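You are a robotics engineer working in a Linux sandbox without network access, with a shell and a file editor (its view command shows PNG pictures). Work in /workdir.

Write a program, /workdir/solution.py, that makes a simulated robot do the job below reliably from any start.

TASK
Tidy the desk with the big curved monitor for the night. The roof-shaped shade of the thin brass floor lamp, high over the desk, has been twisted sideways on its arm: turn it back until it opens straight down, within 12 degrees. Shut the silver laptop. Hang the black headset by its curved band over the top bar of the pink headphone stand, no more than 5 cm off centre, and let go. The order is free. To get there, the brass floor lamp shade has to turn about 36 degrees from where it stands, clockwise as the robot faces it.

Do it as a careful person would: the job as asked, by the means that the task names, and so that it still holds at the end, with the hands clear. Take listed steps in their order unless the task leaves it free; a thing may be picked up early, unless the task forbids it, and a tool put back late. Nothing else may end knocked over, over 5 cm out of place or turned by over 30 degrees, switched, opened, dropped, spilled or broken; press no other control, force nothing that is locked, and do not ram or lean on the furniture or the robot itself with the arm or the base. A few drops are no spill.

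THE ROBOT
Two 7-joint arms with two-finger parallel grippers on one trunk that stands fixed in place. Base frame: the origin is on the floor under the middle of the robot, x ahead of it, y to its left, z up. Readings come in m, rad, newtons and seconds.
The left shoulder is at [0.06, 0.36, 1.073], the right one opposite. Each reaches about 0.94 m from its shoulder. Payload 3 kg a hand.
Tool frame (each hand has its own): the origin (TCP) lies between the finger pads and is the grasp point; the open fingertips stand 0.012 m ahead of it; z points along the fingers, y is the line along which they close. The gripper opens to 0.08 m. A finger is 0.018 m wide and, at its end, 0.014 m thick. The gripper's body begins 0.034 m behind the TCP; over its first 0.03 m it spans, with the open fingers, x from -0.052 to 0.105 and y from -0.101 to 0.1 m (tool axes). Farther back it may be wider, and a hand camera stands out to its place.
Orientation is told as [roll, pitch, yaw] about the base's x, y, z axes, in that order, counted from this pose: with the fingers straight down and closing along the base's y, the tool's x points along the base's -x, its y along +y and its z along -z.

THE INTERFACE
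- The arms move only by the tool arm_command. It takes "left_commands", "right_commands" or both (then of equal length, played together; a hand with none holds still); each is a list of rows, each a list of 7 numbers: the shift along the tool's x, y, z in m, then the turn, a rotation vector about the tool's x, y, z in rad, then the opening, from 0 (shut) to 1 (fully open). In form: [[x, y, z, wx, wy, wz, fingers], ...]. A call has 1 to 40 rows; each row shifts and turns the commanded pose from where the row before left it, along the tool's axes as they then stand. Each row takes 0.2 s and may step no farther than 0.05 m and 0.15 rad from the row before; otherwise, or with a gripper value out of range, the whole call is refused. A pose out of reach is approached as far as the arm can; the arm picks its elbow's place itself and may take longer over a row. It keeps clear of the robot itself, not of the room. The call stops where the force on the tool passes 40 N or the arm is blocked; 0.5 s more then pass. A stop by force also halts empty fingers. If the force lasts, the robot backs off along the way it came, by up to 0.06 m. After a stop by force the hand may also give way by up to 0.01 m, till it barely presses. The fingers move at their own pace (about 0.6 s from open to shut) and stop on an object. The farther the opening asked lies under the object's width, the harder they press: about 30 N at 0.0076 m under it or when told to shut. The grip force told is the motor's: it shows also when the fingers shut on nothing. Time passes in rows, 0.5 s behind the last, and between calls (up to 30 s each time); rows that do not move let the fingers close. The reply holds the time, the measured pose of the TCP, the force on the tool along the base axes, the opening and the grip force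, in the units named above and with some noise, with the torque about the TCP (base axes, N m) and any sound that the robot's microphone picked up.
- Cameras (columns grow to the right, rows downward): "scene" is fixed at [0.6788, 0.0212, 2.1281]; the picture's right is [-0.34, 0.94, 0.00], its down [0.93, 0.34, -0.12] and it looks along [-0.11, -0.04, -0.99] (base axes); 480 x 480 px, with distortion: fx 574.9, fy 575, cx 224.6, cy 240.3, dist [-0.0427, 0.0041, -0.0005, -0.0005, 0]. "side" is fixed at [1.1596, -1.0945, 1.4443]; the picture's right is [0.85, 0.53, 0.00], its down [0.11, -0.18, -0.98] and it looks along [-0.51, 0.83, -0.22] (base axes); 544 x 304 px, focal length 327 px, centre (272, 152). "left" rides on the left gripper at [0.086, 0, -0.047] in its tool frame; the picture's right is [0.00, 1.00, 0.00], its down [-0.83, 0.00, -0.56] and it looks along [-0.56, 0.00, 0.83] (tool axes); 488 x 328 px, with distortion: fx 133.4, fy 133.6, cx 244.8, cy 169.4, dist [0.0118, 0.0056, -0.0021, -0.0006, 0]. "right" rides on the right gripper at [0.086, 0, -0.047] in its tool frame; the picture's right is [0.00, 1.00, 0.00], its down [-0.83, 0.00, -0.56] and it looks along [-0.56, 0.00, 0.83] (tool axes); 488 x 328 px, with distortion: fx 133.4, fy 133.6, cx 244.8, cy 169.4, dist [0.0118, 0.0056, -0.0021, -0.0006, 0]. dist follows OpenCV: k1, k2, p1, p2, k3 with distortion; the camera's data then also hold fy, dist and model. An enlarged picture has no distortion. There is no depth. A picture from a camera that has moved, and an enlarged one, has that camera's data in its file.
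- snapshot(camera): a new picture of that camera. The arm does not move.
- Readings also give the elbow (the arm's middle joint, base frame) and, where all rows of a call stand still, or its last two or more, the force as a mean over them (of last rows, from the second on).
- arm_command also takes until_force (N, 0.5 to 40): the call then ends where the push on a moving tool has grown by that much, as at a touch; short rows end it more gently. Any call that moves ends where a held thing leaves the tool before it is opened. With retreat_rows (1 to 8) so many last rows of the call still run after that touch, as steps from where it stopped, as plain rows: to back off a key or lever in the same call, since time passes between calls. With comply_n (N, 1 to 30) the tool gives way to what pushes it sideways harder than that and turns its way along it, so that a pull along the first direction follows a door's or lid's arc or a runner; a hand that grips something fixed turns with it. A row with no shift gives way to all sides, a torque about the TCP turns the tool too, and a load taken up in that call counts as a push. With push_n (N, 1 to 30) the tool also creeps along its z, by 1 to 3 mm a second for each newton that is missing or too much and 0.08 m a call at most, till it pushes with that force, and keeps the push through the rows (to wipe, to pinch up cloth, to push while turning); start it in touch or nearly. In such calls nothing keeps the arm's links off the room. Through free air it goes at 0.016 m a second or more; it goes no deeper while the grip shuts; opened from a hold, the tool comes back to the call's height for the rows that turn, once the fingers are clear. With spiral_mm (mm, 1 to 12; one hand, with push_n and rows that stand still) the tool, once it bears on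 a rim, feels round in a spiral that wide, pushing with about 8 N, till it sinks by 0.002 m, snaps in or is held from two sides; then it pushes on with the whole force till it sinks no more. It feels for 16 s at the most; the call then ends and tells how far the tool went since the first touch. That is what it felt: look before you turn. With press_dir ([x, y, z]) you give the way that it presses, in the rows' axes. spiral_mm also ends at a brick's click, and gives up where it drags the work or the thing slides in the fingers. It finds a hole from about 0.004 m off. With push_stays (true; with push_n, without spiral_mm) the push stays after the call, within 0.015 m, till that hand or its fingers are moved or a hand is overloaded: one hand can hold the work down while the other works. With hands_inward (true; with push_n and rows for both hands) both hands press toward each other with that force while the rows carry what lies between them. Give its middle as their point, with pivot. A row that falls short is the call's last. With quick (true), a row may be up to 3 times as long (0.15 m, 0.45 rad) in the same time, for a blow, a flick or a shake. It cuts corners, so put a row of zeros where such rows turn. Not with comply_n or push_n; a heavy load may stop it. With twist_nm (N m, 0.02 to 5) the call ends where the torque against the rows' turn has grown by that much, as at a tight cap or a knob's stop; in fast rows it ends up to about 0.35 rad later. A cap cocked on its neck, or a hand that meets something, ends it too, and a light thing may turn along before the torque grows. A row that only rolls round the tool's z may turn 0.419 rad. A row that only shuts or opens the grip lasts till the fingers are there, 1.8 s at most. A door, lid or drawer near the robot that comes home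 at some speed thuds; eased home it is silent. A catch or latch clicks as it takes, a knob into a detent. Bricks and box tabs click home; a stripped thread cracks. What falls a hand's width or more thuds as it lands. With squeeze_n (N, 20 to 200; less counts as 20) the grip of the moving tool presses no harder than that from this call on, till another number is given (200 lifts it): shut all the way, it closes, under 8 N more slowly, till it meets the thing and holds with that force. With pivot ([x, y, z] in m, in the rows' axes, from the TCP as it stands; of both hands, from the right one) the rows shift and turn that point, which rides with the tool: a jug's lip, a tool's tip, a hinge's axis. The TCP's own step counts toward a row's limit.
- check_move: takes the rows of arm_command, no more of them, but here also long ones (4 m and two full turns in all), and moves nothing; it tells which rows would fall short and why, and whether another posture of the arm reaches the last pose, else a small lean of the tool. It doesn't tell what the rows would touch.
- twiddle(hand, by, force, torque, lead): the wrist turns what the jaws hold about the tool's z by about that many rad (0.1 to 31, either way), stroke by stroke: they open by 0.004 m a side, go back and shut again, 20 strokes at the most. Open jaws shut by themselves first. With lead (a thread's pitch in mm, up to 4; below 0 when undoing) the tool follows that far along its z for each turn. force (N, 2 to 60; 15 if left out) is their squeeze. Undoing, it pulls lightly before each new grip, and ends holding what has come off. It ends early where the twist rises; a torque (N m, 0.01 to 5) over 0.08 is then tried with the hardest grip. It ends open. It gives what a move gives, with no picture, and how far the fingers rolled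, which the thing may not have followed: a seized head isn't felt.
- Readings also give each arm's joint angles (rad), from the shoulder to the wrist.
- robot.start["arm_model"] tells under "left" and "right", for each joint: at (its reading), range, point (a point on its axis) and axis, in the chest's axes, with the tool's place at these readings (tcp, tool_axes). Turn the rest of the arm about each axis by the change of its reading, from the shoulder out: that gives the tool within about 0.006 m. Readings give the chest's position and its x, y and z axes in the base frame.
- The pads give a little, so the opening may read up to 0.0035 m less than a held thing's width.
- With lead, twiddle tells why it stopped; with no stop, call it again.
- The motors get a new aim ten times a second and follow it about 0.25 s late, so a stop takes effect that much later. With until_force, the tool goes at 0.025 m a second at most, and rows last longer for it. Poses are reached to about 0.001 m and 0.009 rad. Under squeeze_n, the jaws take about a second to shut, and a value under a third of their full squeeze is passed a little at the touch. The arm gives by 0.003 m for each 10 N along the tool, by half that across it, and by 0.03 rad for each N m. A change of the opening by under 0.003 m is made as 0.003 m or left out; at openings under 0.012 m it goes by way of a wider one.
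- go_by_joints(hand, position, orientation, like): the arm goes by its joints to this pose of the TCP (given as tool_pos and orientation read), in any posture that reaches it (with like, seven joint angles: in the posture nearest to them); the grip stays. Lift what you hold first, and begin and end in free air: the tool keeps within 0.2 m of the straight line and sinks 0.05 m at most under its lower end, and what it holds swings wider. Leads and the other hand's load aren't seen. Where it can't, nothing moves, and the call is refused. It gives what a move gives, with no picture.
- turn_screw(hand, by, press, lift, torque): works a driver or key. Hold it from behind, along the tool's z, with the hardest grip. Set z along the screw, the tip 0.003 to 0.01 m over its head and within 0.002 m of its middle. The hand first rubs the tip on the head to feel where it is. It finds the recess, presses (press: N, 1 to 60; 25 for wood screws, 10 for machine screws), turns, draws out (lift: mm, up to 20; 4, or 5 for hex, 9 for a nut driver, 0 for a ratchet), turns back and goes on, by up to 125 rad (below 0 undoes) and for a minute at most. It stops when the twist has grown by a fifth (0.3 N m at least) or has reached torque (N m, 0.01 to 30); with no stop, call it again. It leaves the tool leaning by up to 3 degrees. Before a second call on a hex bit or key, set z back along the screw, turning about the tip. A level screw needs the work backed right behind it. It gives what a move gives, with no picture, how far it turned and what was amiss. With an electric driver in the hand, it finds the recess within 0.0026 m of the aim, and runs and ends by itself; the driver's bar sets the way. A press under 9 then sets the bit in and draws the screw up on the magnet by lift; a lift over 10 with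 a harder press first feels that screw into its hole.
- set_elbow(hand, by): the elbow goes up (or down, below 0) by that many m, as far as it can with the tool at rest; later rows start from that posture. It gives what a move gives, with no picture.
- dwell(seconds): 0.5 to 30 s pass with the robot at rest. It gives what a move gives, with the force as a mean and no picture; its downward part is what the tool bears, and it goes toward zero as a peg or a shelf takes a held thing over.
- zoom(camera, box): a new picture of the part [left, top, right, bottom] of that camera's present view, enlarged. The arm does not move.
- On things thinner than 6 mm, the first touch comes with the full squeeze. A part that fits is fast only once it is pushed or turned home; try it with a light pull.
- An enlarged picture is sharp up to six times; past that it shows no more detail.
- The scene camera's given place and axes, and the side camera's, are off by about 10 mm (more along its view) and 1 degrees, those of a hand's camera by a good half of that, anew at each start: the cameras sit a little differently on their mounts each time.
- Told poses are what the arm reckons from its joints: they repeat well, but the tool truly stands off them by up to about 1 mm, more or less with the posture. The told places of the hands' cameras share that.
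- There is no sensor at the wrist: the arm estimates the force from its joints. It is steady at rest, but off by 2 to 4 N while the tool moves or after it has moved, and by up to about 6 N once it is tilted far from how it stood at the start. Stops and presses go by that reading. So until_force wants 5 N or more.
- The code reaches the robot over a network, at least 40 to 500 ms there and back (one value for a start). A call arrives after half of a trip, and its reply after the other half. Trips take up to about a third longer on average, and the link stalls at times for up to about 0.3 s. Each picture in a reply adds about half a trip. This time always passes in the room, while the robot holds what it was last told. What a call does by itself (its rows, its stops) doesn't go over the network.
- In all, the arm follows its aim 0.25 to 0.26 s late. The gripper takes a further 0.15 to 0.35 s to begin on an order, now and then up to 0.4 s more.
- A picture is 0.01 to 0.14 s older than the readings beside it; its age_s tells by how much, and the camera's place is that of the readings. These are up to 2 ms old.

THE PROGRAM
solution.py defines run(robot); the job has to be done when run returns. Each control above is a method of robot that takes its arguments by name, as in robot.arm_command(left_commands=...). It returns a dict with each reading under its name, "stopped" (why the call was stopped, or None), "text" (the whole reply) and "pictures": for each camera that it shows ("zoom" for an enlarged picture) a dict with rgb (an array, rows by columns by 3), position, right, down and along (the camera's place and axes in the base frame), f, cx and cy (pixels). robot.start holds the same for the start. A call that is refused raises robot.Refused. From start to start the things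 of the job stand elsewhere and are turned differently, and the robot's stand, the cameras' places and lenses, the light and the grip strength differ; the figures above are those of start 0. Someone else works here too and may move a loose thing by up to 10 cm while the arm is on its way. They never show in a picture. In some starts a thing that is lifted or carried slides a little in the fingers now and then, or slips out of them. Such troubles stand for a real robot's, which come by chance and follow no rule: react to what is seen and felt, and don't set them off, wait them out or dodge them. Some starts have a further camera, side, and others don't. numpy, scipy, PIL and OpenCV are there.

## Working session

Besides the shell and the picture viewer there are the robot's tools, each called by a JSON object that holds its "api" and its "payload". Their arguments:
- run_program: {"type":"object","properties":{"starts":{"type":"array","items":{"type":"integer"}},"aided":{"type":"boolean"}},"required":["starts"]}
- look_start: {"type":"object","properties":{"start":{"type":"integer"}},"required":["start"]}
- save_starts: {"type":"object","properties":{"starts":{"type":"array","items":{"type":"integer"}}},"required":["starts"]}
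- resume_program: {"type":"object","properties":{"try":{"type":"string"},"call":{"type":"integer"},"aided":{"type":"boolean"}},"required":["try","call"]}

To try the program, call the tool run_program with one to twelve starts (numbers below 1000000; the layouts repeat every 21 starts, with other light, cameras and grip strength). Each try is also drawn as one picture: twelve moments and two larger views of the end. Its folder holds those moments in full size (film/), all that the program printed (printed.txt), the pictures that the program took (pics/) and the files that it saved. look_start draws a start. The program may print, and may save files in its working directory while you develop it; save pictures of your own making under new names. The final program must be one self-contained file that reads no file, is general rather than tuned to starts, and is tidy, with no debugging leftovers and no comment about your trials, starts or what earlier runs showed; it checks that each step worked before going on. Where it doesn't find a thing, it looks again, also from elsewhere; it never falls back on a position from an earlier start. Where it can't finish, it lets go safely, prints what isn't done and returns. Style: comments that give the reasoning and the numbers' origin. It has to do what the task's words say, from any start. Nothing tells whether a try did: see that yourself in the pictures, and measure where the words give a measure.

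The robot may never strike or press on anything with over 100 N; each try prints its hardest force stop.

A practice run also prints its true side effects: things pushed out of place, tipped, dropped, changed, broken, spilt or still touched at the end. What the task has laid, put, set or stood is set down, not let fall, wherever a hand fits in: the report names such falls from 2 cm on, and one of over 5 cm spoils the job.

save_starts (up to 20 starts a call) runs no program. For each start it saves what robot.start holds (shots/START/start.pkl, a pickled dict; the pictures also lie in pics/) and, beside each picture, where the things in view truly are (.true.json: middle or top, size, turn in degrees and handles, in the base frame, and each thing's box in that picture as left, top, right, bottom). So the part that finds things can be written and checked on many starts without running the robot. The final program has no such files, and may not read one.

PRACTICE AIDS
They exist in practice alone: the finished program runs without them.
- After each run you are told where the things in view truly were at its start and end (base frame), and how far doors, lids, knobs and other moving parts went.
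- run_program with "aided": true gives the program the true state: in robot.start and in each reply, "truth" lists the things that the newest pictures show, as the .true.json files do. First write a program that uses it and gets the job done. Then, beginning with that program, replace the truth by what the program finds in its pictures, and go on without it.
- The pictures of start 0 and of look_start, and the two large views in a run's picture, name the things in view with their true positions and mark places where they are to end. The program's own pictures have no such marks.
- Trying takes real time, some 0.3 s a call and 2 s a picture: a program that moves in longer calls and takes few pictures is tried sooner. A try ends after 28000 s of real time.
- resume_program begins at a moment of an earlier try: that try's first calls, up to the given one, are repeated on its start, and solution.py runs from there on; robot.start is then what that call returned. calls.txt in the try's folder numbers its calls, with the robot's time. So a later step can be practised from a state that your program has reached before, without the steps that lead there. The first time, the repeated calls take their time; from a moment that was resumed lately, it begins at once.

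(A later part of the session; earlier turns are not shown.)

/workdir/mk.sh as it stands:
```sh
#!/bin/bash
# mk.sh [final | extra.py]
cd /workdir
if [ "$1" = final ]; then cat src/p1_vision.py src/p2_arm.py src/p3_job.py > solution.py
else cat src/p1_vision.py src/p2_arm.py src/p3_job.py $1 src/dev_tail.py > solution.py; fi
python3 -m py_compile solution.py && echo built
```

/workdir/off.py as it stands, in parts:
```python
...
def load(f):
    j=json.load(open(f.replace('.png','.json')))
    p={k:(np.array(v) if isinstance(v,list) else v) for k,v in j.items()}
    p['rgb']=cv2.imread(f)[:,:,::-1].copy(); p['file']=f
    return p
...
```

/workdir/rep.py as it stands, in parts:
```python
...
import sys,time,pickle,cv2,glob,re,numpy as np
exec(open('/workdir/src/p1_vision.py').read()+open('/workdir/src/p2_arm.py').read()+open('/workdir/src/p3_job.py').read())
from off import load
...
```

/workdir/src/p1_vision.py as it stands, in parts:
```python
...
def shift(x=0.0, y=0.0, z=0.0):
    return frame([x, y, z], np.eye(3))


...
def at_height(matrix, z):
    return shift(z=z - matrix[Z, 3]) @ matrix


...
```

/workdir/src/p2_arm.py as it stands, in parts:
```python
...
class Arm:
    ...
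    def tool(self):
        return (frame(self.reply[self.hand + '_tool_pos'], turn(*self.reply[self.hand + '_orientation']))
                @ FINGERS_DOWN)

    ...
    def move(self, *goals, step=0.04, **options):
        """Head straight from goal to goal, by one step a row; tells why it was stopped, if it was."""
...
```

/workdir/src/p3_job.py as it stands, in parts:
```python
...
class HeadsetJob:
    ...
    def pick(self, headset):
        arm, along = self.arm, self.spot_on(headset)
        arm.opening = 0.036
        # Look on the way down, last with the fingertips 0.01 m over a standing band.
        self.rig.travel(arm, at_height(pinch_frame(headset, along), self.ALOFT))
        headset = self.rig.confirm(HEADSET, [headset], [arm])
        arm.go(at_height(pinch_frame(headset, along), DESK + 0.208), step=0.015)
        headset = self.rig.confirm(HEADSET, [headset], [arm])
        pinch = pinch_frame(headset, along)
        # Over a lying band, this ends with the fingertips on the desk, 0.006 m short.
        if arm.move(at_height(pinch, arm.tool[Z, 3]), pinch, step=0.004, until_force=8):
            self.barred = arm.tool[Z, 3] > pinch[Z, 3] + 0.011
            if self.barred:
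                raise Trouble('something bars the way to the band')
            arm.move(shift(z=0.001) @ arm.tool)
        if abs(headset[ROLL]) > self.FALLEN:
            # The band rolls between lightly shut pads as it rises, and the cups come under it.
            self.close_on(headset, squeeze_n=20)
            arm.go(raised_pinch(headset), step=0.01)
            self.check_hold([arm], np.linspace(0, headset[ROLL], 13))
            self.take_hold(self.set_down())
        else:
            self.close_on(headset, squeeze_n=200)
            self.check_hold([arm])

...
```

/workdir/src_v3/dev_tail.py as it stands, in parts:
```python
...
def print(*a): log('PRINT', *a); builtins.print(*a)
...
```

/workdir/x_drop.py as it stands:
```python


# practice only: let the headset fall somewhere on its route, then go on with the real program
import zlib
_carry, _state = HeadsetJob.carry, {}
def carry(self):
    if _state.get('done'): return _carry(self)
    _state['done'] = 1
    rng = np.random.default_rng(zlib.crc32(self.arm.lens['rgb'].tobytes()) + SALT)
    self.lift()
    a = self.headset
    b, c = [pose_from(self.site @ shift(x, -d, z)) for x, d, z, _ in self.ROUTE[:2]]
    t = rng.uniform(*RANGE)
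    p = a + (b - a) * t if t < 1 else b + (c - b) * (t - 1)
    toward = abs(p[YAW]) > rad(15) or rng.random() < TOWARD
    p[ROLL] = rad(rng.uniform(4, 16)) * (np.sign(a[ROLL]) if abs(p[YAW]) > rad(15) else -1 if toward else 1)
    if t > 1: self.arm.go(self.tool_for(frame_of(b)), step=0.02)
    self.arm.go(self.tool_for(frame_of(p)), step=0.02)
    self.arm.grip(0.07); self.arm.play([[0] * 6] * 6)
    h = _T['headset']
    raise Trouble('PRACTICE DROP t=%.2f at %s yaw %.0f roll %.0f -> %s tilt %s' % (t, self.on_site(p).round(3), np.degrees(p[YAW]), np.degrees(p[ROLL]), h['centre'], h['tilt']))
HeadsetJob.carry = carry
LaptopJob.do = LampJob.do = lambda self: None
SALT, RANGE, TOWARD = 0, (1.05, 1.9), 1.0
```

```bash
cd /workdir && f(){ cut -c1-$2 runs/$1/log.txt | sed -E 's/ q \[[^]]*\] E \[[^]]*\]//; s/\.0\b//g; s/, / /g' | awk '/PRINT/{f=1} f' | grep -vE "STAND|SEARCH" | grep -vE " (1\.[0-3][0-9]*)\] \[" | head -$3; }; f 026_start44 330 14; echo; f 026_start53 210 16; echo; f 026_start47 210 22; echo; f 026_start49 210 10
```

```text
PRINT Hanging the headset: the left hand was stopped: stopped in row 7 (left hand): the held thing left the tool; the commanded pose is now the measured one
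FIT LOOSE_HEADSET [50 52] [0.92 0.8 ] err [1 -1.2 -1.9 103.1 0.1 0.1 0] ('tilt' 103) moved [-3.1 0.4 3.7 -1.1 0.1 -1.1 0] mounts [-2.6 3.5 7.7 4.2 -6 -0 0 0 0 0 0 0]
  #54 L 15 {} t 108.7 [0.4511 -0.0697 0.9597] [0 0 18] F [-0.8 -0.1 -1.7] gap 0.0597  
  #55 L 1 {} t 109.7 [0.4539 -0.071 0.9595] [0 0 18] F [-1.3 0.8 -1.7] gap 0.0597  
  #56 L 37 {'until_force': 8} t 118.6 [0.4541 -0.0708 0.7784] [0 -0 18] F [-0.6 0 0.6] gap 0.0597  
  #57 L 1 {'squeeze_n': 20} t 121 [0.454 -0.0708 0.7777] [-0 -0 19] F [-0.1 0.6 0.4] gap 0.0339  
    truth headset [0.48 0.007 0.749] -> [0.434 -0.064 0.749] 173 104
  #58 L 40 {'until_force': 15} t 129.7 [0.3752 -0.1229 0.7812] [0 0 -7] F [-0.5 -1.2 -2.6] gap 0.0339  
  #59 L 40 {'until_force': 15} t 138.5 [0.3506 -0.0657 0.7814] [-0 0 -52] F [-0.2 -0.2 -2] gap 0.0339  
  #60 L 34 {'until_force': 15} t 146 [0.3676 -0.0148 0.7817] [0 0 -90] F [-1.2 -0.9 -4.5] gap 0.0339  
  #61 L 1 {} t 147.3 [0.3676 -0.0149 0.7818] [0 0 -90] F [-2 -0.6 -1.3] gap 0.0499  
  #62 L 9 {} t 149.8 [0.3676 -0.0151 0.9596] [0 0 -90] F [-0.4 0.3 -1.5] gap 0.0499  
    SHORT 0.0042 0.010
FIT LOOSE_HEADSET [77 79] [0.74 0.77] err [0.5 -0.4 -5 107.2 -0 -0.5 0] ('tilt' 104) moved [-1.2 2.9 4.7 1.1 -0.1 -0.6 0] mounts [-2.4 3.2 8.1 4.1 -5.6 0.3 0 0 0 0 0 0]

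PRINT Hanging the headset: PRACTICE DROP t=1.67 at [-0.006 -0.073  0.072] yaw -0 roll -11 -> [0.465 0.123 0.807] tilt 23
    SHORT 0.0032 0.005
FIT LOOSE_HEADSET [54 56] [0.79 0.87] err [1.4 1 -0.4 22.4 0.9 0.8 0] ('tilt' 23) moved [-2.7 -1.7 1.3 0.3 -0.1 -0.4 0] mounts [0.5 1.8 0.8 -4.1 -1.3 -0.8 0 0 0 0 0 0]
  #57 L 14 {} t 110.4 [0.3151 0.0932 0.948] [-0 -48 29] F [1.1 1.4 -2.9] gap 0.0358  
  #58 L 29 {'until_force': 8} t 116.9 [0.4055 0.1423 0.854] [-0 -48 28] F [-1.3 0.4 -2.9] gap 0.0358  
  #59 L 1 {} t 118.2 [0.4055 0.1424 0.8541] [-0 -48 28] F [-1.2 0.3 -2.9] gap 0.0218  
    truth headset [0.465 0.123 0.807] -> [0.466 0.089 0.814] 93 1
  #60 L 40 {} t 126.8 [0.446 0.0866 0.89] [0 -16 2] F [-0.4 1.3 -4.2] gap 0.0218  
  #61 L 10 {} t 129.5 [0.4654 0.0877 0.8924] [0 -0 2] F [-0.5 1.6 -1.9] gap 0.0218  
CONFIRM LOOSE_HEADSET [62] [0.81] err [1.1 -0.3 -1.9 -1 -0.8 -0.1 0] ('tilt' 1) pose [467.8 87.8 761.2 -1 -0.8 2.9 0] 0.1s
  #63 L 11 {} t 132.7 [0.4938 0.0883 0.8887] [0 0 3] F [-0.3 1.1 -1.2] gap 0.0218  
CONFIRM LOOSE_HEADSET [64] [0.94] err [0.2 0.7 -0.3 -0.8 -1.1 -0.1 0] ('tilt' 1) pose [467.2 88.1 762.7 -0.8 -1.1 2.9 0] 0.2s
  #65 L 1 {} t 134 [0.4935 0.0914 0.891] [-0 0 3] F [-0.6 0.5 -1.4] gap 0.0218  
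  #66 L 1 {'squeeze_n': 200} t 135.3 [0.4934 0.0913 0.8909] [-0 0 2] F [-0.9 0 -1.1] gap 0.0158  
CONFIRM LOOSE_HEADSET [67] [0.87] err [-0.3 0.5 -1.9 -0.9 -1.5 -0.2 0] ('tilt' 1) pose [467 87.8 761.2 -0.9 -1.5 2.8 0] 0.3s
    truth headset [0.466 0.088 0.814] -> [0.468 0.067 0.829] 93 12

PRINT Hanging the headset: PRACTICE DROP t=1.66 at [-0.006 -0.074  0.072] yaw -0 roll -14 -> [0.521 0.166 0.807] tilt 23
FIT LOOSE_HEADSET [53 55] [0.8  0.87] err [1.7 -1.4 -1.2 22.7 1 0.1 0] ('tilt' 23) moved [-2.3 0.4 1.5 -0.3 -0.5 -0.6 0] mounts [-2.6 -0.7 9.9 -3.9 1.1 0.2 0 0 0 0 0 0
  #56 L 14 {} t 125.8 [0.3715 0.1335 0.9476] [-0 -48 29] F [-2.9 -0.1 2] gap 0.0354  
  #57 L 29 {'until_force': 8} t 132.5 [0.4632 0.1844 0.8516] [0 -48 29] F [-3.5 -0.2 1.4] gap 0.0354  
  #58 L 1 {} t 133.9 [0.4632 0.1842 0.8517] [1 -47 28] F [-5.2 -0.9 1.6] gap 0.0216  
    truth headset [0.521 0.166 0.807] -> [0.522 0.131 0.814] -87 1
  #59 L 40 {} t 142.9 [0.5027 0.1284 0.8885] [-0 -17 2] F [-2.3 1.6 1.4] gap 0.0216  
  #60 L 10 {} t 145.8 [0.5218 0.1288 0.8916] [-0 -1 2] F [-1.4 1.2 2.5] gap 0.0216  
CONFIRM LOOSE_HEADSET [61] [0.82] err [1.6 0.4 -2.4 -0.7 -0.2 -0.1 0] ('tilt' 1) pose [523.9 129.8 760.6 -0.7 -0.2 2.9 0] 0.1s
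  #62 L 11 {} t 149.7 [0.5512 0.1311 0.8877] [0 -0 3] F [-1.2 1.8 1.1] gap 0.0216  
CONFIRM LOOSE_HEADSET [63] [0.85] err [0.4 0.4 -1.4 -0.7 -1.1 -0.1 0] ('tilt' 1) pose [523.5 129.8 761.6 -0.7 -1.1 2.9 0] 0.2s
  #64 L 1 {} t 151.8 [0.5488 0.1323 0.8892] [-0 0 3] F [-1.5 2.8 1.6] gap 0.0216  
  #65 L 1 {'squeeze_n': 200} t 153.3 [0.5489 0.1323 0.8893] [-0 0 3] F [-1.7 3.1 1.9] gap 0.0161  
CONFIRM LOOSE_HEADSET [66] [0.84] err [-0.4 0.1 -3.2 -0.9 -2 -0.2 0] ('tilt' 1) pose [523.4 130.4 759.8 -0.9 -2 2.8 0] 0.3s
    truth headset [0.522 0.131 0.814] -> [0.523 0.109 0.829] -87 12
  #67 L 8 {} t 156.8 [0.5508 0.0944 0.9023] [13 0 3] F [-2 1.5 0.8] gap 0.0161  
CONFIRM LOOSE_HEADSET [68] [0.91] err [-0.5 1.1 -2.8 11.8 -1.8 -0.1 0] ('tilt' 12) pose [523.5 120.6 776.3 11.8 -1.8 2.9 0] 0.3s
    truth headset [0.523 0.109 0.829] -> [0.52 0.075 0.829] -87 12
  #69 L 5 {} t 159.6 [0.5471 0.0595 0.9023] [13 0 3] F [-1.2 0.5 -0.5] gap 0.0161  
    truth headset [0.52 0.075 0.829] -> [0.486 0.077 0.846] -94 12
  #70 L 9 {} t 162.4 [0.5141 0.0579 0.9181] [13 2 -4] F [-2.5 0.5 -0.2] gap 0.0161  
CONFIRM LOOSE_HEADSET [72 73] [0.85 0.81] err [-0.2 1.1 -1.6 12.1 0.7 -0.1 0] ('tilt' 12) pose [486.9 88.8 793.5 12.1 0.7 -4.1 0] 0.6s

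PRINT Hanging the headset: PRACTICE DROP t=1.26 at [-0.021 -0.114  0.072] yaw -0 roll -11 -> [0.394 0.003 0.804] tilt 34
FIT LOOSE_HEADSET [54 56] [0.83 0.85] err [-0.6 -1 -0.7 34.5 0.7 0.5 0] ('tilt' 34) moved [-1 2.4 4.7 0.4 -0.9 -0.4 0] mounts [3.2 -1.5 -1.4 2.1 2.6 -1.8 0 0 0 0 0 0
  #57 L 15 {} t 107.7 [0.2611 -0.025 0.9507] [-0 -41 38] F [-2.2 0.6 -1.8] gap 0.0363  
  #58 L 28 {'until_force': 8} t 113.9 [0.3338 0.0301 0.8448] [-0 -41 38] F [-2.1 0.7 -1.2] gap 0.0363  
  #59 L 1 {} t 115.2 [0.3337 0.0301 0.8449] [-0 -41 38] F [-2.3 0.6 -1] gap 0.0224  
    truth headset [0.394 0.003 0.804] -> [0.395 -0.05 0.814] 92 1
  #60 L 40 {} t 123.8 [0.3625 -0.0532 0.8872] [-0 -26 2] F [-1.1 -0.2 -0.6] gap 0.0224  
  #61 L 16 {} t 127.6 [0.3927 -0.0523 0.8938] [-0 -0 2] F [-0.8 -2.1 -0.5] gap 0.0224  
CONFIRM LOOSE_HEADSET [62] [0.86] err [0.9 -0.1 -2.4 -0.2 -0.3 -0.5 0] ('tilt' 1) pose [396.2 -50.3 760.6 -0.2 -0.3 1.5 0] 0.1s
  #63 L 11 {} t 130.7 [0.4241 -0.0491 0.8884] [0 0 2] F [-0.5 -1.3 0] gap 0.0224  
```

```bash
cd /workdir && cut -c1-400 runs/026_start44/log.txt | sed -E 's/ q \[[^]]*\] E \[[^]]*\]//; s/\.0\b//g; s/, / /g' | awk '/#79|\[77 79\]/{f=1} f' | grep -vE "STAND|SEARCH" | head -24; grep -l "passed\|40 N" runs/*/log.txt | head -20; grep -h "passed\|40 N" runs/*/log.txt | sed -E 's/ q \[[^]]*\] E \[[^]]*\]//' | cut -c1-260 | head
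```

```text
FIT LOOSE_HEADSET [77 79] [0.74 0.77] err [0.5 -0.4 -5 107.2 -0 -0.5 0] ('tilt' 104) moved [-1.2 2.9 4.7 1.1 -0.1 -0.6 0] mounts [-2.4 3.2 8.1 4.1 -5.6 0.3 0 0 0 0 0 0]
  #80 L 9 {} t 200 [0.4322 -0.1474 0.9596] [-0 0 0] F [0.5 1.3 0.6] gap 0.0351  
CONFIRM HEADSET [81] [0.89] err [0.7 0 -2.2 103.6 -0.1 -0.8 0] ('tilt' 104) pose [434.3 -16.4 757.8 103.6 -0.1 -0.8 0] 0.1s
  #82 L 3 {} t 201.7 [0.4332 -0.1473 0.9293] [0 0 -1] F [-0.5 0.1 0.7] gap 0.0351  
CONFIRM HEADSET [83] [0.9] err [0.5 -0.1 -2.1 103.5 -0.2 -0.8 0] ('tilt' 104) pose [434.2 -16.5 757.8 103.5 -0.2 -0.8 0] 0.1s
  #84 L 40 {'until_force': 8} t 210.8 [0.4319 -0.1474 0.7766] [0 0 -0] F [-0.9 0.2 0.4] gap 0.0351  
  #85 L 13 {'until_force': 8} t 214 [0.4314 -0.1481 0.7321] [-0 0 -0] F [-0.8 0.2 0.6] gap 0.0351 stopped in row 13 (left hand): the force on the tool passed its limit at 40 N (the reading 
  #86 L 1 {} t 214.9 [0.4314 -0.1479 0.7329] [-0 0 -0] F [-0.7 -0.6 -1.2] gap 0.0351  
  #87 L 1 {'squeeze_n': 20} t 217.3 [0.4315 -0.1481 0.7327] [0 0 -0] F [-0.7 -0.5 -1] gap 0.0168  
    truth headset [0.433 -0.067 0.748] -> [0.434 -0.029 0.823] -90 28
  #88 L 19 {} t 221.8 [0.434 -0.0683 0.9053] [-0 0 -0] F [-0.5 -0.3 -3.1] gap 0.0162  
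CONFIRM LOOSE_HEADSET [89] [0.84] err [0.7 0.1 -2.5 27.6 0.7 -0.6 0] ('tilt' 28) pose [434.4 -5.3 775.3 27.6 0.7 -0.6 0] 0.5s
  #90 L 1 {} t 223.7 [0.4323 -0.0683 0.9056] [-0 -1 -0] F [-1.1 0.2 -2.8] gap 0.0162  
    truth headset [0.433 -0.029 0.823] -> [0.433 -0.03 0.806] -90 28
  #91 L 11 {'until_force': 6} t 226.9 [0.4322 -0.0693 0.8879] [-0 -1 -0] F [0.2 0.1 -2.7] gap 0.0162 stopped in row 11 (left hand): the force on the tool changed by as much as was asked; the  
  #92 L 1 {} t 228.2 [0.433 -0.068 0.8879] [-0 -1 -0] F [-1.1 0.3 -0.2] gap 0.022  
CONFIRM LOOSE_HEADSET [93] [0.83] err [1.4 -0.4 -1.7 25.9 0.8 0.2 0] ('tilt' 26) pose [433.7 -6.1 757.4 25.9 0.8 0.2 0] 0.1s
    truth headset [0.433 -0.028 0.805] -> [0.433 0.011 0.813] -90 1
  #94 L 20 {} t 233.2 [0.4631 0.0131 0.8842] [0 -0 0] F [-1.3 0.4 0] gap 0.022  
CONFIRM LOOSE_HEADSET [95] [0.89] err [0.9 0.6 -2.5 0.9 0.8 0.1 0] ('tilt' 1) pose [433.1 12.4 759.5 0.9 0.8 0.1 0] 0.2s
  #96 L 1 {} t 234.6 [0.4634 0.0103 0.8868] [-0 -0 1] F [-1.9 1.6 -1.3] gap 0.022  
  #97 L 1 {'squeeze_n': 200} t 235.9 [0.4632 0.0102 0.8868] [-0 0 1] F [-1.3 0 -0.8] gap 0.0157  
CONFIRM LOOSE_HEADSET [98] [0.88] err [0.9 0.4 -2.4 1.1 1.1 0.1 0] ('tilt' 1) pose [432.9 13.3 759.6 1.1 1.1 0.1 0] 0.3s
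    truth headset [0.433 0.012 0.813] -> [0.433 -0.006 0.827] -90 12
runs/009_start21/log.txt
runs/009_start22/log.txt
runs/009_start27/log.txt
runs/015_start39/log.txt
runs/015_start43/log.txt
runs/026_start44/log.txt
  #70 R 6 {'push_n': 27} t 138.8 [0.5897, -0.1379, 0.754] [0.0, -0.0, 62.0] F [-0.7, -1.7, 0.6] gap 0.0099 stopped in row 5 (right hand): the force on the tool passed its limit at 40 N (the reading ['heard: thud']
  #89 R 6 {'push_n': 27} t 167.6 [0.5432, -0.1871, 0.7542] [0.0, -0.0, 62.0] F [-0.5, -0.7, -0.8] gap 0.0 stopped in row 6 (right hand): the force on the tool passed its limit at 53 N (the reading ['heard: thud']
  #90 R 6 {'push_n': 27} t 175.3 [0.5423, -0.1891, 0.7538] [0.0, -0.0, 62.0] F [0.3, 0.2, 0.2] gap 0.0098 stopped in row 5 (right hand): the force on the tool passed its limit at 46 N (the reading 
  #83 R 29 {'until_force': 18} t 121.2 [0.5423, -0.1866, 0.7549] [0.0, -0.0, 62.0] F [-0.5, 0.3, -0.5] gap 0.0101 stopped in row 18 (right hand): the force on the tool passed its limit at 40 N (the readin 
  #83 R 27 {'until_force': 18} t 133.5 [0.5385, -0.1867, 0.7537] [-0.0, 0.0, 62.0] F [-0.8, 0.3, -0.5] gap 0.01 stopped in row 17 (right hand): the force on the tool passed its limit at 40 N (the readin 
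  #85 L 13 {'until_force': 8} t 214.0 [0.4314, -0.1481, 0.7321] [-0.0, 0.0, -0.0] F [-0.8, 0.2, 0.6] gap 0.0351 stopped in row 13 (left hand): the force on the tool passed its limit at 40 N (the reading 
```

```bash
cd /workdir && python3 - <<'E'
import json,glob
for s in range(21):
    T={}
    for f in glob.glob(f'shots/{s}/pics/*.true.json'):
        d=json.load(open(f)); d=d if isinstance(d,list) else d.get('things',d)
        for t in d: T[t['name']]=t
    if not T: continue
    h,st=T['headset'],T['headphone stand']
    print(s,[round(h['centre'][k]-st['centre'][k],3) for k in (0,1)],h['yaw'],st['centre'][:2])
E
python3 - <<'E'
p='/workdir/src/p3_job.py'; s=open(p).read()
a='''        # Over a lying band, this ends with the fingertips on the desk, 0.006 m short.
        if arm.move(at_height(pinch, arm.tool[Z, 3]), pinch, step=0.004, until_force=8):
'''
b='''        # Over a lying band, this ends with the fingertips on the desk, 0.006 m short: hence the slow end.
        if (arm.move(at_height(pinch, arm.tool[Z, 3]), shift(z=0.012) @ pinch, step=0.004, until_force=8)
                or arm.move(pinch, step=0.0015, until_force=8)):
'''
assert a in s; open(p,'w').write(s.replace(a,b))
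E
sed -i 's/^SALT, RANGE, TOWARD = .*/SALT, RANGE, TOWARD = 0, (0, 0.5), 0.5/' x_drop.py; ./mk.sh x_drop.py
```

```text
0 [-0.111, -0.172] -9.0 [0.528, 0.22]
1 [-0.071, -0.143] 90.0 [0.478, 0.17]
2 [-0.108, -0.216] 0.0 [0.478, 0.17]
3 [-0.111, -0.174] 175.0 [0.428, 0.12]
4 [-0.078, -0.135] -86.0 [0.528, 0.12]
5 [-0.068, -0.128] -94.0 [0.528, 0.22]
6 [-0.083, -0.122] 89.0 [0.478, 0.17]
7 [-0.073, -0.121] 84.0 [0.428, 0.07]
8 [-0.119, -0.248] 178.0 [0.478, 0.07]
9 [-0.063, -0.121] 93.0 [0.478, 0.12]
10 [-0.116, -0.176] -5.0 [0.428, 0.12]
11 [-0.089, -0.118] 97.0 [0.478, 0.17]
12 [-0.115, -0.266] -1.0 [0.428, 0.12]
13 [-0.111, -0.221] -177.0 [0.428, 0.12]
14 [-0.104, -0.157] -4.0 [0.528, 0.22]
15 [-0.028, -0.18] -180.0 [0.528, 0.17]
16 [-0.028, -0.18] 180.0 [0.478, 0.17]
17 [-0.028, -0.18] 180.0 [0.528, 0.17]
18 [-0.028, -0.18] 180.0 [0.478, 0.17]
19 [-0.028, -0.18] 180.0 [0.478, 0.17]
built
```

{"api": "run_program", "payload": {"starts": [57,58,59,56,54,50,42,39], "aided": true}}

```text
start 57: the program ran to its end; ended at 218 s after 112 calls; force stops 0; side effects: none; picture: runs/027_start57/film.png
truly, at the start (base frame, m): brass floor lamp shade middle [0.711, 0.017, 1.32], turned to -36.0 degrees (shut -40.0, open 40.0); silver laptop lid middle [0.785, -0.292, 0.844], turned to 104.1 degrees (shut 0.0, open 130.0); headset middle [0.5, -0.01, 0.813], turned 180.0 degrees; headphone stand middle [0.528, 0.17, 0.812], turned -90.0 degrees
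truly, at the end (base frame, m): brass floor lamp shade middle [0.711, 0.017, 1.32], turned to -36.0 degrees (shut -40.0, open 40.0); silver laptop lid middle [0.785, -0.292, 0.844], turned to 104.1 degrees (shut 0.0, open 130.0); headset middle [0.538, 0.169, 0.828], turned -90.0 degrees; headphone stand middle [0.528, 0.17, 0.812], turned -90.0 degrees
truly, parts that move: brass floor lamp shade turns from -40 (shut) to 40 (open) degrees: -36 at the start, -36 to -36 on the way, -36 at the end; silver laptop lid turns from 0 (shut) to 130 (open) degrees: 104.1 at the start, 104.1 to 104.1 on the way, 104.1 at the end; brass floor lamp switch turns from -12 (shut) to 12 (open) degrees: -12 at the start, -12 to -12 on the way, -12 at the end; silver laptop power button slides from 0 (shut) to 2 (open) mm: -0 at the start, -0 to -0 on the way, -0 at the end
Hanging the headset: PRACTICE DROP t=0.08 at [-0.021 -0.177  0.056] yaw -83 roll -14 -> [0.534, 0.0, 0.807] tilt 21
Done.

start 58: the program ran to its end; ended at 502 s after 188 calls; force stops 0; side effects: none; picture: runs/027_start58/film.png
truly, at the start (base frame, m): brass floor lamp shade middle [0.661, 0.017, 1.32], turned to -36.0 degrees (shut -40.0, open 40.0); silver laptop lid middle [0.735, -0.292, 0.844], turned to 104.1 degrees (shut 0.0, open 130.0); headset middle [0.45, -0.01, 0.813], turned 180.0 degrees; headphone stand middle [0.478, 0.17, 0.812], turned -90.0 degrees
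truly, at the end (base frame, m): brass floor lamp shade middle [0.661, 0.017, 1.32], turned to -36.0 degrees (shut -40.0, open 40.0); silver laptop lid middle [0.735, -0.292, 0.844], turned to 104.1 degrees (shut 0.0, open 130.0); headset middle [0.488, 0.17, 0.828], turned 90.0 degrees; headphone stand middle [0.478, 0.17, 0.812], turned -90.0 degrees
truly, parts that move: brass floor lamp shade turns from -40 (shut) to 40 (open) degrees: -36 at the start, -36 to -36 on the way, -36 at the end; silver laptop lid turns from 0 (shut) to 130 (open) degrees: 104.1 at the start, 104.1 to 104.1 on the way, 104.1 at the end; brass floor lamp switch turns from -12 (shut) to 12 (open) degrees: -12 at the start, -12 to -12 on the way, -12 at the end; silver laptop power button slides from 0 (shut) to 2 (open) mm: -0 at the start, -0 to -0 on the way, -0 at the end; mist diffuser lid turns from 0 (shut) to 100 (open) degrees: -0 at the start, -0 to -0 on the way, -0 at the end
Hanging the headset: PRACTICE DROP t=0.33 at [-0.024 -0.167  0.061] yaw -61 roll -6 -> [0.481, -0.004, 0.81] tilt 13
Hanging the headset: something bars the way to the band
Done.

start 59: the program ran to its end; ended at 283 s after 137 calls; force stops 0; side effects: none; picture: runs/027_start59/film.png
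truly, at the start (base frame, m): brass floor lamp shade middle [0.711, 0.017, 1.32], turned to -36.0 degrees (shut -40.0, open 40.0); silver laptop lid middle [0.785, -0.292, 0.844], turned to 104.1 degrees (shut 0.0, open 130.0); headset middle [0.5, -0.01, 0.813], turned 180.0 degrees; headphone stand middle [0.528, 0.17, 0.812], turned -90.0 degrees
truly, at the end (base frame, m): brass floor lamp shade middle [0.711, 0.017, 1.32], turned to -36.0 degrees (shut -40.0, open 40.0); silver laptop lid middle [0.785, -0.292, 0.844], turned to 104.1 degrees (shut 0.0, open 130.0); headset middle [0.538, 0.168, 0.828], turned -91.0 degrees; headphone stand middle [0.528, 0.17, 0.812], turned -90.0 degrees
truly, parts that move: brass floor lamp shade turns from -40 (shut) to 40 (open) degrees: -36 at the start, -36 to -36 on the way, -36 at the end; silver laptop lid turns from 0 (shut) to 130 (open) degrees: 104.1 at the start, 104.1 to 104.1 on the way, 104.1 at the end; brass floor lamp switch turns from -12 (shut) to 12 (open) degrees: -12 at the start, -12 to -12 on the way, -12 at the end; mist diffuser lid turns from 0 (shut) to 100 (open) degrees: -0 at the start, -0 to -0 on the way, -0 at the end; silver laptop power button slides from 0 (shut) to 2 (open) mm: -0 at the start, -0 to -0 on the way, -0 at the end; mist diffuser mist button slides from 0 (shut) to 2 (open) mm: -0 at the start, -0 to -0 on the way, -0 at the end
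Hanging the headset: PRACTICE DROP t=0.41 at [-0.024 -0.164  0.062] yaw -54 roll -6 -> [0.523, 0.016, 0.81] tilt 14
Done.

start 56: the program ran to its end; ended at 388 s after 180 calls; force stops 0; side effects: none; picture: runs/027_start56/film.png
truly, at the start (base frame, m): brass floor lamp shade middle [0.711, 0.067, 1.32], turned to -36.0 degrees (shut -40.0, open 40.0); silver laptop lid middle [0.786, -0.242, 0.844], turned to 104.1 degrees (shut 0.0, open 130.0); headset middle [0.424, 0.063, 0.813], turned -4.0 degrees; headphone stand middle [0.528, 0.22, 0.812], turned -90.0 degrees
truly, at the end (base frame, m): brass floor lamp shade middle [0.711, 0.067, 1.32], turned to -36.0 degrees (shut -40.0, open 40.0); silver laptop lid middle [0.786, -0.242, 0.844], turned to 104.1 degrees (shut 0.0, open 130.0); headset middle [0.539, 0.219, 0.828], turned -92.0 degrees; headphone stand middle [0.528, 0.221, 0.812], turned -91.0 degrees
truly, parts that move: brass floor lamp shade turns from -40 (shut) to 40 (open) degrees: -36 at the start, -36 to -36 on the way, -36 at the end; silver laptop lid turns from 0 (shut) to 130 (open) degrees: 104.1 at the start, 104.1 to 104.1 on the way, 104.1 at the end; brass floor lamp switch turns from -12 (shut) to 12 (open) degrees: -12 at the start, -12 to -12 on the way, -12 at the end; mist diffuser lid turns from 0 (shut) to 100 (open) degrees: -0 at the start, -0 to -0 on the way, -0 at the end; silver laptop power button slides from 0 (shut) to 2 (open) mm: -0 at the start, -0 to -0 on the way, -0 at the end
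Hanging the headset: PRACTICE DROP t=0.35 at [-0.074 -0.152  0.061] yaw -61 roll -12 -> [0.491, 0.071, 0.81] tilt 14
Hanging the headset: the left hand was stopped: stopped in row 10 (left hand): the held thing left the tool; the commanded pose is now the measured one
Done.

start 54: the program ran to its end; ended at 318 s after 138 calls; force stops 0; side effects: none; picture: runs/027_start54/film.png
truly, at the start (base frame, m): brass floor lamp shade middle [0.611, -0.033, 1.32], turned to -36.0 degrees (shut -40.0, open 40.0); silver laptop lid middle [0.685, -0.342, 0.844], turned to 104.1 degrees (shut 0.0, open 130.0); headset middle [0.313, -0.146, 0.813], turned -1.0 degrees; headphone stand middle [0.428, 0.12, 0.812], turned -90.0 degrees
truly, at the end (base frame, m): brass floor lamp shade middle [0.611, -0.033, 1.32], turned to -36.0 degrees (shut -40.0, open 40.0); silver laptop lid middle [0.685, -0.342, 0.844], turned to 104.1 degrees (shut 0.0, open 130.0); headset middle [0.438, 0.119, 0.828], turned -90.0 degrees; headphone stand middle [0.428, 0.12, 0.812], turned -90.0 degrees
truly, parts that move: brass floor lamp shade turns from -40 (shut) to 40 (open) degrees: -36 at the start, -36 to -36 on the way, -36 at the end; silver laptop lid turns from 0 (shut) to 130 (open) degrees: 104.1 at the start, 104.1 to 104.1 on the way, 104.1 at the end; silver laptop power button slides from 0 (shut) to 2 (open) mm: -0 at the start, -0 to -0 on the way, -0 at the end; mist diffuser lid turns from 0 (shut) to 100 (open) degrees: -0 at the start, -0 to -0 on the way, -0 at the end; brass floor lamp switch turns from -12 (shut) to 12 (open) degrees: -12 at the start, -12 to -12 on the way, -12 at the end
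Hanging the headset: PRACTICE DROP t=0.31 at [-0.084 -0.227  0.06 ] yaw -62 roll -9 -> [0.433, -0.032, 0.749] tilt 103
Done.

start 50: the program ran to its end; ended at 370 s after 167 calls; force stops 0; side effects: none; picture: runs/027_start50/film.png
truly, at the start (base frame, m): brass floor lamp shade middle [0.661, -0.083, 1.32], turned to -36.0 degrees (shut -40.0, open 40.0); silver laptop lid middle [0.736, -0.392, 0.844], turned to 104.1 degrees (shut 0.0, open 130.0); headset middle [0.359, -0.178, 0.813], turned 178.0 degrees; headphone stand middle [0.478, 0.07, 0.812], turned -90.0 degrees
truly, at the end (base frame, m): brass floor lamp shade middle [0.661, -0.083, 1.32], turned to -36.0 degrees (shut -40.0, open 40.0); silver laptop lid middle [0.736, -0.392, 0.844], turned to 104.1 degrees (shut 0.0, open 130.0); headset middle [0.488, 0.07, 0.828], turned 89.0 degrees; headphone stand middle [0.477, 0.07, 0.812], turned -90.0 degrees
truly, parts that move: brass floor lamp shade turns from -40 (shut) to 40 (open) degrees: -36 at the start, -36 to -36 on the way, -36 at the end; silver laptop lid turns from 0 (shut) to 130 (open) degrees: 104.1 at the start, 104.1 to 104.1 on the way, 104.1 at the end; silver laptop power button slides from 0 (shut) to 2 (open) mm: -0 at the start, -0 to -0 on the way, -0 at the end; mist diffuser lid turns from 0 (shut) to 100 (open) degrees: -0 at the start, -0 to -0 on the way, -0 at the end; brass floor lamp switch turns from -12 (shut) to 12 (open) degrees: -12 at the start, -12 to -12 on the way, -12 at the end
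Hanging the headset: PRACTICE DROP t=0.18 at [-0.097 -0.228  0.057] yaw -76 roll -7 -> [0.404, -0.156, 0.81] tilt 14
Hanging the headset: the left hand was stopped: stopped in row 5 (left hand): the held thing left the tool; the commanded pose is now the measured one
Done.

start 42: the program ran to its end; ended at 168 s after 112 calls; force stops 0; side effects: none; picture: runs/027_start42/film.png
truly, at the start (base frame, m): brass floor lamp shade middle [0.711, 0.067, 1.32], turned to -36.0 degrees (shut -40.0, open 40.0); silver laptop lid middle [0.785, -0.242, 0.844], turned to 104.1 degrees (shut 0.0, open 130.0); headset middle [0.417, 0.048, 0.813], turned -9.0 degrees; headphone stand middle [0.528, 0.22, 0.812], turned -90.0 degrees
truly, at the end (base frame, m): brass floor lamp shade middle [0.711, 0.067, 1.32], turned to -36.0 degrees (shut -40.0, open 40.0); silver laptop lid middle [0.785, -0.242, 0.844], turned to 104.1 degrees (shut 0.0, open 130.0); headset middle [0.538, 0.22, 0.828], turned 90.0 degrees; headphone stand middle [0.528, 0.22, 0.812], turned -90.0 degrees
truly, parts that move: brass floor lamp shade turns from -40 (shut) to 40 (open) degrees: -36 at the start, -36 to -36 on the way, -36 at the end; silver laptop lid turns from 0 (shut) to 130 (open) degrees: 104.1 at the start, 104.1 to 104.1 on the way, 104.1 at the end; brass floor lamp switch turns from -12 (shut) to 12 (open) degrees: -12 at the start, -12 to -12 on the way, -12 at the end
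Hanging the headset: PRACTICE DROP t=0.02 at [-0.103 -0.171  0.054] yaw -97 roll -16 -> [0.458, 0.044, 0.807] tilt 21
Done.

start 39: the program ran to its end; ended at 294 s after 139 calls; force stops 0; side effects: none; picture: runs/027_start39/film.png
truly, at the start (base frame, m): brass floor lamp shade middle [0.661, 0.017, 1.32], turned to -36.0 degrees (shut -40.0, open 40.0); silver laptop lid middle [0.735, -0.292, 0.844], turned to 104.1 degrees (shut 0.0, open 130.0); headset middle [0.45, -0.01, 0.813], turned 180.0 degrees; headphone stand middle [0.478, 0.17, 0.812], turned -90.0 degrees
truly, at the end (base frame, m): brass floor lamp shade middle [0.661, 0.017, 1.32], turned to -36.0 degrees (shut -40.0, open 40.0); silver laptop lid middle [0.735, -0.292, 0.844], turned to 104.1 degrees (shut 0.0, open 130.0); headset middle [0.489, 0.17, 0.828], turned 88.0 degrees; headphone stand middle [0.478, 0.171, 0.812], turned -91.0 degrees
truly, parts that move: brass floor lamp shade turns from -40 (shut) to 40 (open) degrees: -36 at the start, -36 to -36 on the way, -36 at the end; silver laptop lid turns from 0 (shut) to 130 (open) degrees: 104.1 at the start, 104.1 to 104.1 on the way, 104.1 at the end; brass floor lamp switch turns from -12 (shut) to 12 (open) degrees: -12 at the start, -12 to -12 on the way, -12 at the end; silver laptop power button slides from 0 (shut) to 2 (open) mm: -0 at the start, -0 to -0 on the way, -0 at the end; mist diffuser lid turns from 0 (shut) to 100 (open) degrees: -0 at the start, -0 to -0 on the way, -0 at the end
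Hanging the headset: PRACTICE DROP t=0.29 at [-0.023 -0.167  0.061] yaw -64 roll -7 -> [0.53, 0.081, 0.751] tilt 105
Done.
```

```bash
cd /workdir; f(){ cut -c1-$2 runs/$1/log.txt | sed -E 's/ q \[[^]]*\] E \[[^]]*\]//; s/\.0\b//g; s/, / /g' | awk '/PRINT/{f=1} f' | grep -vE "STAND|SEARCH" | grep -vE " (1\.[0-3][0-9]*)\] \[" | head -$3; }; f 027_start58 230 42; echo; for s in 56 50 39 59; do echo == $s; grep -E "PRINT|truth|go_by|'hand'" runs/027_start$s/log.txt | cut -c1-130 | awk '/PRINT/{f=1} f' | head -14; done
```

```text
PRINT Hanging the headset: PRACTICE DROP t=0.33 at [-0.024 -0.167  0.061] yaw -61 roll -6 -> [0.481 -0.004 0.81] tilt 13
    SHORT 0.0032 0.009
FIT LOOSE_HEADSET [52 54] [0.79 0.72] err [0.7 1 -0.2 67.6 -0.1 -0.2 0] ('tilt' 68) moved [-1.3 0 4.7 -1.5 -0.7 -0.7 0] mounts [7.4 -3.1 2.8 -2.5 0.1 -3.8 0 0 0 0 0 0]
  #57 L 17 {} t 131.2 [0.5292 -0.0431 0.9599] [0 0 25] F [-1.2 -1.2 -0.5] gap 0.06  
  #58 L 37 {'until_force': 8} t 139.5 [0.5297 -0.0436 0.7789] [-0 -0 26] F [-0.6 -0.1 -0.2] gap 0.06  
  #59 L 1 {'squeeze_n': 20} t 141.8 [0.5296 -0.0428 0.7792] [-0 -0 26] F [0 -1.6 0.1] gap 0.034  
    truth headset [0.542 0.036 0.778] -> [0.427 -0.065 0.778] -164 68
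  #60 L 40 {'until_force': 15} t 150.8 [0.3999 -0.14 0.7788] [0 -0 16] F [0.9 -1 -0.4] gap 0.034  
  #61 L 40 {'until_force': 15} t 159.7 [0.3549 -0.0959 0.7788] [-0 0 -30] F [0.3 -0.7 -1.7] gap 0.034  
    truth headset [0.427 -0.063 0.778] -> [0.43 -0.062 0.779] 104 68
  #62 L 40 {'until_force': 15} t 168.7 [0.3558 -0.0335 0.7786] [-0 0 -75] F [-1 -0.8 -1.9] gap 0.034  
  #63 L 13 {'until_force': 15} t 172.2 [0.3656 -0.0153 0.7789] [-0 0 -90] F [-0.6 -2.3 -0.5] gap 0.034  
    truth headset [0.43 -0.062 0.778] -> [0.43 -0.11 0.749] -90 104
  #64 L 1 {} t 173.6 [0.3653 -0.0154 0.779] [-0 0 -90] F [0.2 -3.6 -2.1] gap 0.05  
  #65 L 10 {} t 176.6 [0.3646 -0.0153 0.9599] [-0 0 -90] F [0.3 -1.5 -2.2] gap 0.05  
FIT LOOSE_HEADSET [80 82] [0.69 0.71] err [0.6 2 -2.2 107 0.4 0 0] ('tilt' 104) moved [0.4 1.5 2.6 1.4 0.9 -0.1 0] mounts [7.4 -3.3 2.8 -3.3 -0.7 -2.3 0 0 0 0 0 0]
  #83 L 9 {} t 233.3 [0.4301 -0.1891 0.9599] [0 -0 1] F [-0.1 -0.8 0.4] gap 0.0355  
CONFIRM HEADSET [84] [0.8] err [0.7 2.3 -2.9 107.5 0.1 0 0] ('tilt' 104) pose [430.7 -60 760.4 107.5 0.1 0 0] 0.1s
  #85 L 3 {} t 235.4 [0.4304 -0.1891 0.9278] [0 0 0] F [-0.4 -1.5 -1.2] gap 0.0355  
CONFIRM HEADSET [86] [0.76] err [0.6 2.6 -3.9 108.7 0 -0 0] ('tilt' 104) pose [430.7 -60 760.5 108.7 0 -0 0] 0.1s
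  #87 L 40 {'until_force': 8} t 245 [0.4311 -0.1885 0.7757] [-0 -0 0] F [-0.1 -0.9 -1] gap 0.0355  
  #88 L 12 {'until_force': 8} t 248.5 [0.4317 -0.189 0.7329] [-0 -0 0] F [-0.3 0.2 -0.6] gap 0.0355 stopped in row 12 (left hand): the force on the tool chang
  #89 L 1 {} t 250.1 [0.4319 -0.1889 0.7329] [-0 -0 0] F [-0.2 0.4 -0.6] gap 0.0515  
  #90 L 12 {} t 253.4 [0.4311 -0.1873 0.9596] [-0 -0 0] F [0.7 -0.6 -1.4] gap 0.0515  
PRINT Hanging the headset: something bars the way to the band
FIT LOOSE_HEADSET [104 106] [0.71 0.72] err [0.5 2.2 -2.4 106.9 0.3 -0.1 0] ('tilt' 104) moved [1.1 0.7 1.9 1.2 1 0 0] mounts [7.7 -3.4 2.8 -3.4 -1.7 -1.2 0 0 0 0 0 0]
  #109 L 13 {} t 314.8 [0.3625 -0.0615 0.9612] [-0 -0 -90] F [-0.7 -1.5 -2.6] gap 0.0591  
  #110 L 1 {} t 315.9 [0.3668 -0.0599 0.9596] [-0 -0 -90] F [-0.8 -0.6 -2.2] gap 0.0591  
  #111 L 36 {'until_force': 8} t 324 [0.3664 -0.0612 0.7802] [-0 -0 -90] F [0.2 -0.5 0] gap 0.0591  
  #112 L 1 {'squeeze_n': 20} t 326.3 [0.3663 -0.0611 0.7803] [0 -0 -90] F [-0.1 0 0.8] gap 0.034  
    truth headset [0.431 -0.111 0.748] -> [0.43 -0.063 0.75] -89 104
  #113 L 16 {'until_force': 15} t 330.4 [0.3655 -0.0131 0.7818] [-0 -0 -90] F [1.4 0.2 -0.1] gap 0.034  
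  #114 L 1 {} t 331.8 [0.3655 -0.0131 0.7832] [0 0 -90] F [-1.7 1.6 -0.8] gap 0.05  
  #115 L 9 {} t 334.4 [0.3657 -0.0128 0.9611] [0 0 -90] F [-0.3 -0.5 -0.8] gap 0.05  
FIT LOOSE_HEADSET [129 131] [0.75 0.81] err [-0.1 1.9 -2.3 106.8 0.2 -0.3 0] ('tilt' 104) moved [0.3 1.9 4.4 0.9 0.4 0.1 0] mounts [7.9 -3.5 2.9 -3.7 -2.8 -0.4 0 0 0 0 0 0]
  #132 L 9 {} t 390.8 [0.4296 -0.142 0.9604] [-0 0 0] F [-0.2 -2.7 -0.9] gap 0.035  
CONFIRM HEADSET [133] [0.93] err [0.5 1.6 0.2 103.7 -0 -0.4 0] ('tilt' 104) pose [430.8 -12.8 760.3 103.7 -0 359.6 0] 0.1s
  #134 L 3 {} t 393.2 [0.4296 -0.1444 0.9283] [-0 0 0] F [-0.5 -1.6 -0.3] gap 0.035  
CONFIRM HEADSET [135] [0.92] err [0.6 1.6 0 103.8 -0.1 -0.4 0] ('tilt' 104) pose [430.9 -12.9 760.2 103.8 -0.1 359.6 0] 0.1s
  #136 L 40 {'until_force': 8} t 402.8 [0.4308 -0.1435 0.7724] [0 -0 0] F [1 0.1 -0.4] gap 0.035  
  #137 L 9 {'until_force': 8} t 405.6 [0.4309 -0.1436 0.7367] [0 -0 0] F [-0.5 -2.2 -2.4] gap 0.035  
  #138 L 8 {'until_force': 8} t 407.7 [0.4307 -0.1433 0.7324] [0 0 0] F [-0.6 -2.3 1.2] gap 0.035 stopped in row 6 (left hand): the force on the tool changed 

== 56
PRINT Hanging the headset: PRACTICE DROP t=0.35 at [-0.074 -0.152  0.061] yaw -61 roll -12 -> [0.491, 0.071, 0.81] tilt 14
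  #49 L 0 {'hand': 'left', 'position': [0.3, 0.22, 1.35], 'orientation': [0, 0, 0], 'like': [0.471, -0.742, 0.028, 2.005, 0.021, 1
    truth headset [0.579, 0.118, 0.751] -> [0.482, -0.015, 0.75] -156.0 103
  #67 L 0 {'hand': 'left', 'position': [0.3, 0.22, 1.35], 'orientation': [0, 0, 0], 'like': [0.471, -0.742, 0.028, 2.005, 0.021, 1
    truth headset [0.482, -0.013, 0.748] -> [0.481, 0.011, 0.82] -90.0 18
    truth headset [0.481, 0.011, 0.82] -> [0.481, 0.011, 0.808] -90.0 19
    truth headset [0.482, 0.01, 0.808] -> [0.481, 0.04, 0.813] -90.0 1
    truth headset [0.481, 0.04, 0.813] -> [0.481, 0.022, 0.827] -90.0 12
    truth headset [0.481, 0.022, 0.827] -> [0.487, -0.067, 0.758] 88.0 95
    truth headset [0.487, -0.067, 0.758] -> [0.485, -0.082, 0.748] 87.0 104
PRINT Hanging the headset: the left hand was stopped: stopped in row 10 (left hand): the held thing left the tool; the commanded p
    truth headset [0.485, -0.082, 0.748] -> [0.486, -0.055, 0.821] -93.0 20
    truth headset [0.487, -0.056, 0.821] -> [0.486, -0.056, 0.807] -93.0 20
    truth headset [0.485, -0.057, 0.807] -> [0.487, -0.021, 0.813] -93.0 1
== 50
PRINT Hanging the headset: PRACTICE DROP t=0.18 at [-0.097 -0.228  0.057] yaw -76 roll -7 -> [0.404, -0.156, 0.81] tilt 14
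  #40 L 0 {'hand': 'left', 'position': [0.3, 0.22, 1.35], 'orientation': [0, 0, 0], 'like': [0.799, -0.75, -0.136, 2.0, -0.096, 1.
  #57 L 0 {'hand': 'left', 'position': [0.3, 0.22, 1.35], 'orientation': [0, 0, 0], 'like': [0.799, -0.75, -0.136, 2.0, -0.096, 1.
    truth headset [0.518, -0.128, 0.753] -> [0.432, -0.165, 0.754] -9.0 99
    truth headset [0.432, -0.165, 0.754] -> [0.43, -0.167, 0.754] -56.0 99
    truth headset [0.429, -0.166, 0.754] -> [0.429, -0.17, 0.748] -90.0 104
  #67 L 0 {'hand': 'left', 'position': [0.3, 0.22, 1.35], 'orientation': [0, 0, 0], 'like': [0.799, -0.75, -0.136, 2.0, -0.096, 1.
    truth headset [0.429, -0.17, 0.748] -> [0.43, -0.165, 0.748] -90.0 104
PRINT Hanging the headset: the left hand was stopped: stopped in row 5 (left hand): the held thing left the tool; the commanded po
  #105 L 0 {'hand': 'left', 'position': [0.3, 0.22, 1.35], 'orientation': [0, 0, 0], 'like': [0.799, -0.75, -0.136, 2.0, -0.096, 1
    truth headset [0.43, -0.165, 0.748] -> [0.428, -0.131, 0.828] 90.0 24
    truth headset [0.429, -0.132, 0.828] -> [0.43, -0.132, 0.806] 90.0 24
    truth headset [0.43, -0.13, 0.806] -> [0.43, -0.096, 0.813] 90.0 1
    truth headset [0.43, -0.095, 0.813] -> [0.431, -0.114, 0.828] 90.0 12
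== 39
PRINT Hanging the headset: PRACTICE DROP t=0.29 at [-0.023 -0.167  0.061] yaw -64 roll -7 -> [0.53, 0.081, 0.751] tilt 105
  #56 L 0 {'hand': 'left', 'position': [0.3, 0.22, 1.35], 'orientation': [0, 0, 0], 'like': [0.66, -0.742, -0.068, 2.002, -0.045, 
    truth headset [0.53, 0.08, 0.751] -> [0.431, -0.064, 0.754] 37.0 104
    truth headset [0.432, -0.064, 0.754] -> [0.432, -0.067, 0.748] -89.0 104
  #67 L 0 {'hand': 'left', 'position': [0.3, 0.22, 1.35], 'orientation': [0, 0, 0], 'like': [0.66, -0.742, -0.068, 2.002, -0.045, 
    truth headset [0.432, -0.067, 0.748] -> [0.431, -0.043, 0.82] 91.0 18
    truth headset [0.431, -0.043, 0.819] -> [0.432, -0.043, 0.808] 91.0 18
    truth headset [0.431, -0.044, 0.808] -> [0.431, -0.016, 0.813] 91.0 1
    truth headset [0.431, -0.016, 0.813] -> [0.432, -0.034, 0.827] 90.0 12
    truth headset [0.432, -0.034, 0.827] -> [0.447, 0.018, 0.845] 89.0 12
    truth headset [0.447, 0.018, 0.844] -> [0.487, 0.12, 0.844] 89.0 12
    truth headset [0.487, 0.119, 0.844] -> [0.488, 0.17, 0.844] 88.0 0
    truth headset [0.488, 0.17, 0.844] -> [0.491, 0.17, 0.837] 88.0 0
    truth headset [0.491, 0.17, 0.837] -> [0.49, 0.17, 0.829] 88.0 1
== 59
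PRINT Hanging the headset: PRACTICE DROP t=0.41 at [-0.024 -0.164  0.062] yaw -54 roll -6 -> [0.523, 0.016, 0.81] tilt 14
  #49 L 0 {'hand': 'left', 'position': [0.3, 0.22, 1.35], 'orientation': [0, 0, 0], 'like': [0.632, -0.744, -0.054, 2.005, -0.037,
    truth headset [0.585, 0.085, 0.752] -> [0.586, 0.082, 0.752] 52.0 102
    truth headset [0.586, 0.082, 0.752] -> [0.483, -0.065, 0.753] 55.0 101
    truth headset [0.484, -0.066, 0.753] -> [0.485, -0.062, 0.748] 90.0 104
    truth headset [0.485, -0.061, 0.748] -> [0.483, -0.097, 0.825] -90.0 28
    truth headset [0.483, -0.097, 0.825] -> [0.483, -0.096, 0.805] -90.0 27
    truth headset [0.483, -0.097, 0.805] -> [0.482, -0.136, 0.813] -90.0 1
    truth headset [0.482, -0.136, 0.813] -> [0.482, -0.133, 0.813] -90.0 2
    truth headset [0.482, -0.135, 0.813] -> [0.481, -0.157, 0.828] -90.0 13
    truth headset [0.481, -0.157, 0.828] -> [0.503, 0.018, 0.845] -90.0 13
    truth headset [0.503, 0.018, 0.844] -> [0.537, 0.117, 0.844] -90.0 12
    truth headset [0.537, 0.117, 0.844] -> [0.537, 0.169, 0.846] -91.0 1
    truth headset [0.538, 0.169, 0.846] -> [0.541, 0.169, 0.836] -91.0 0
```

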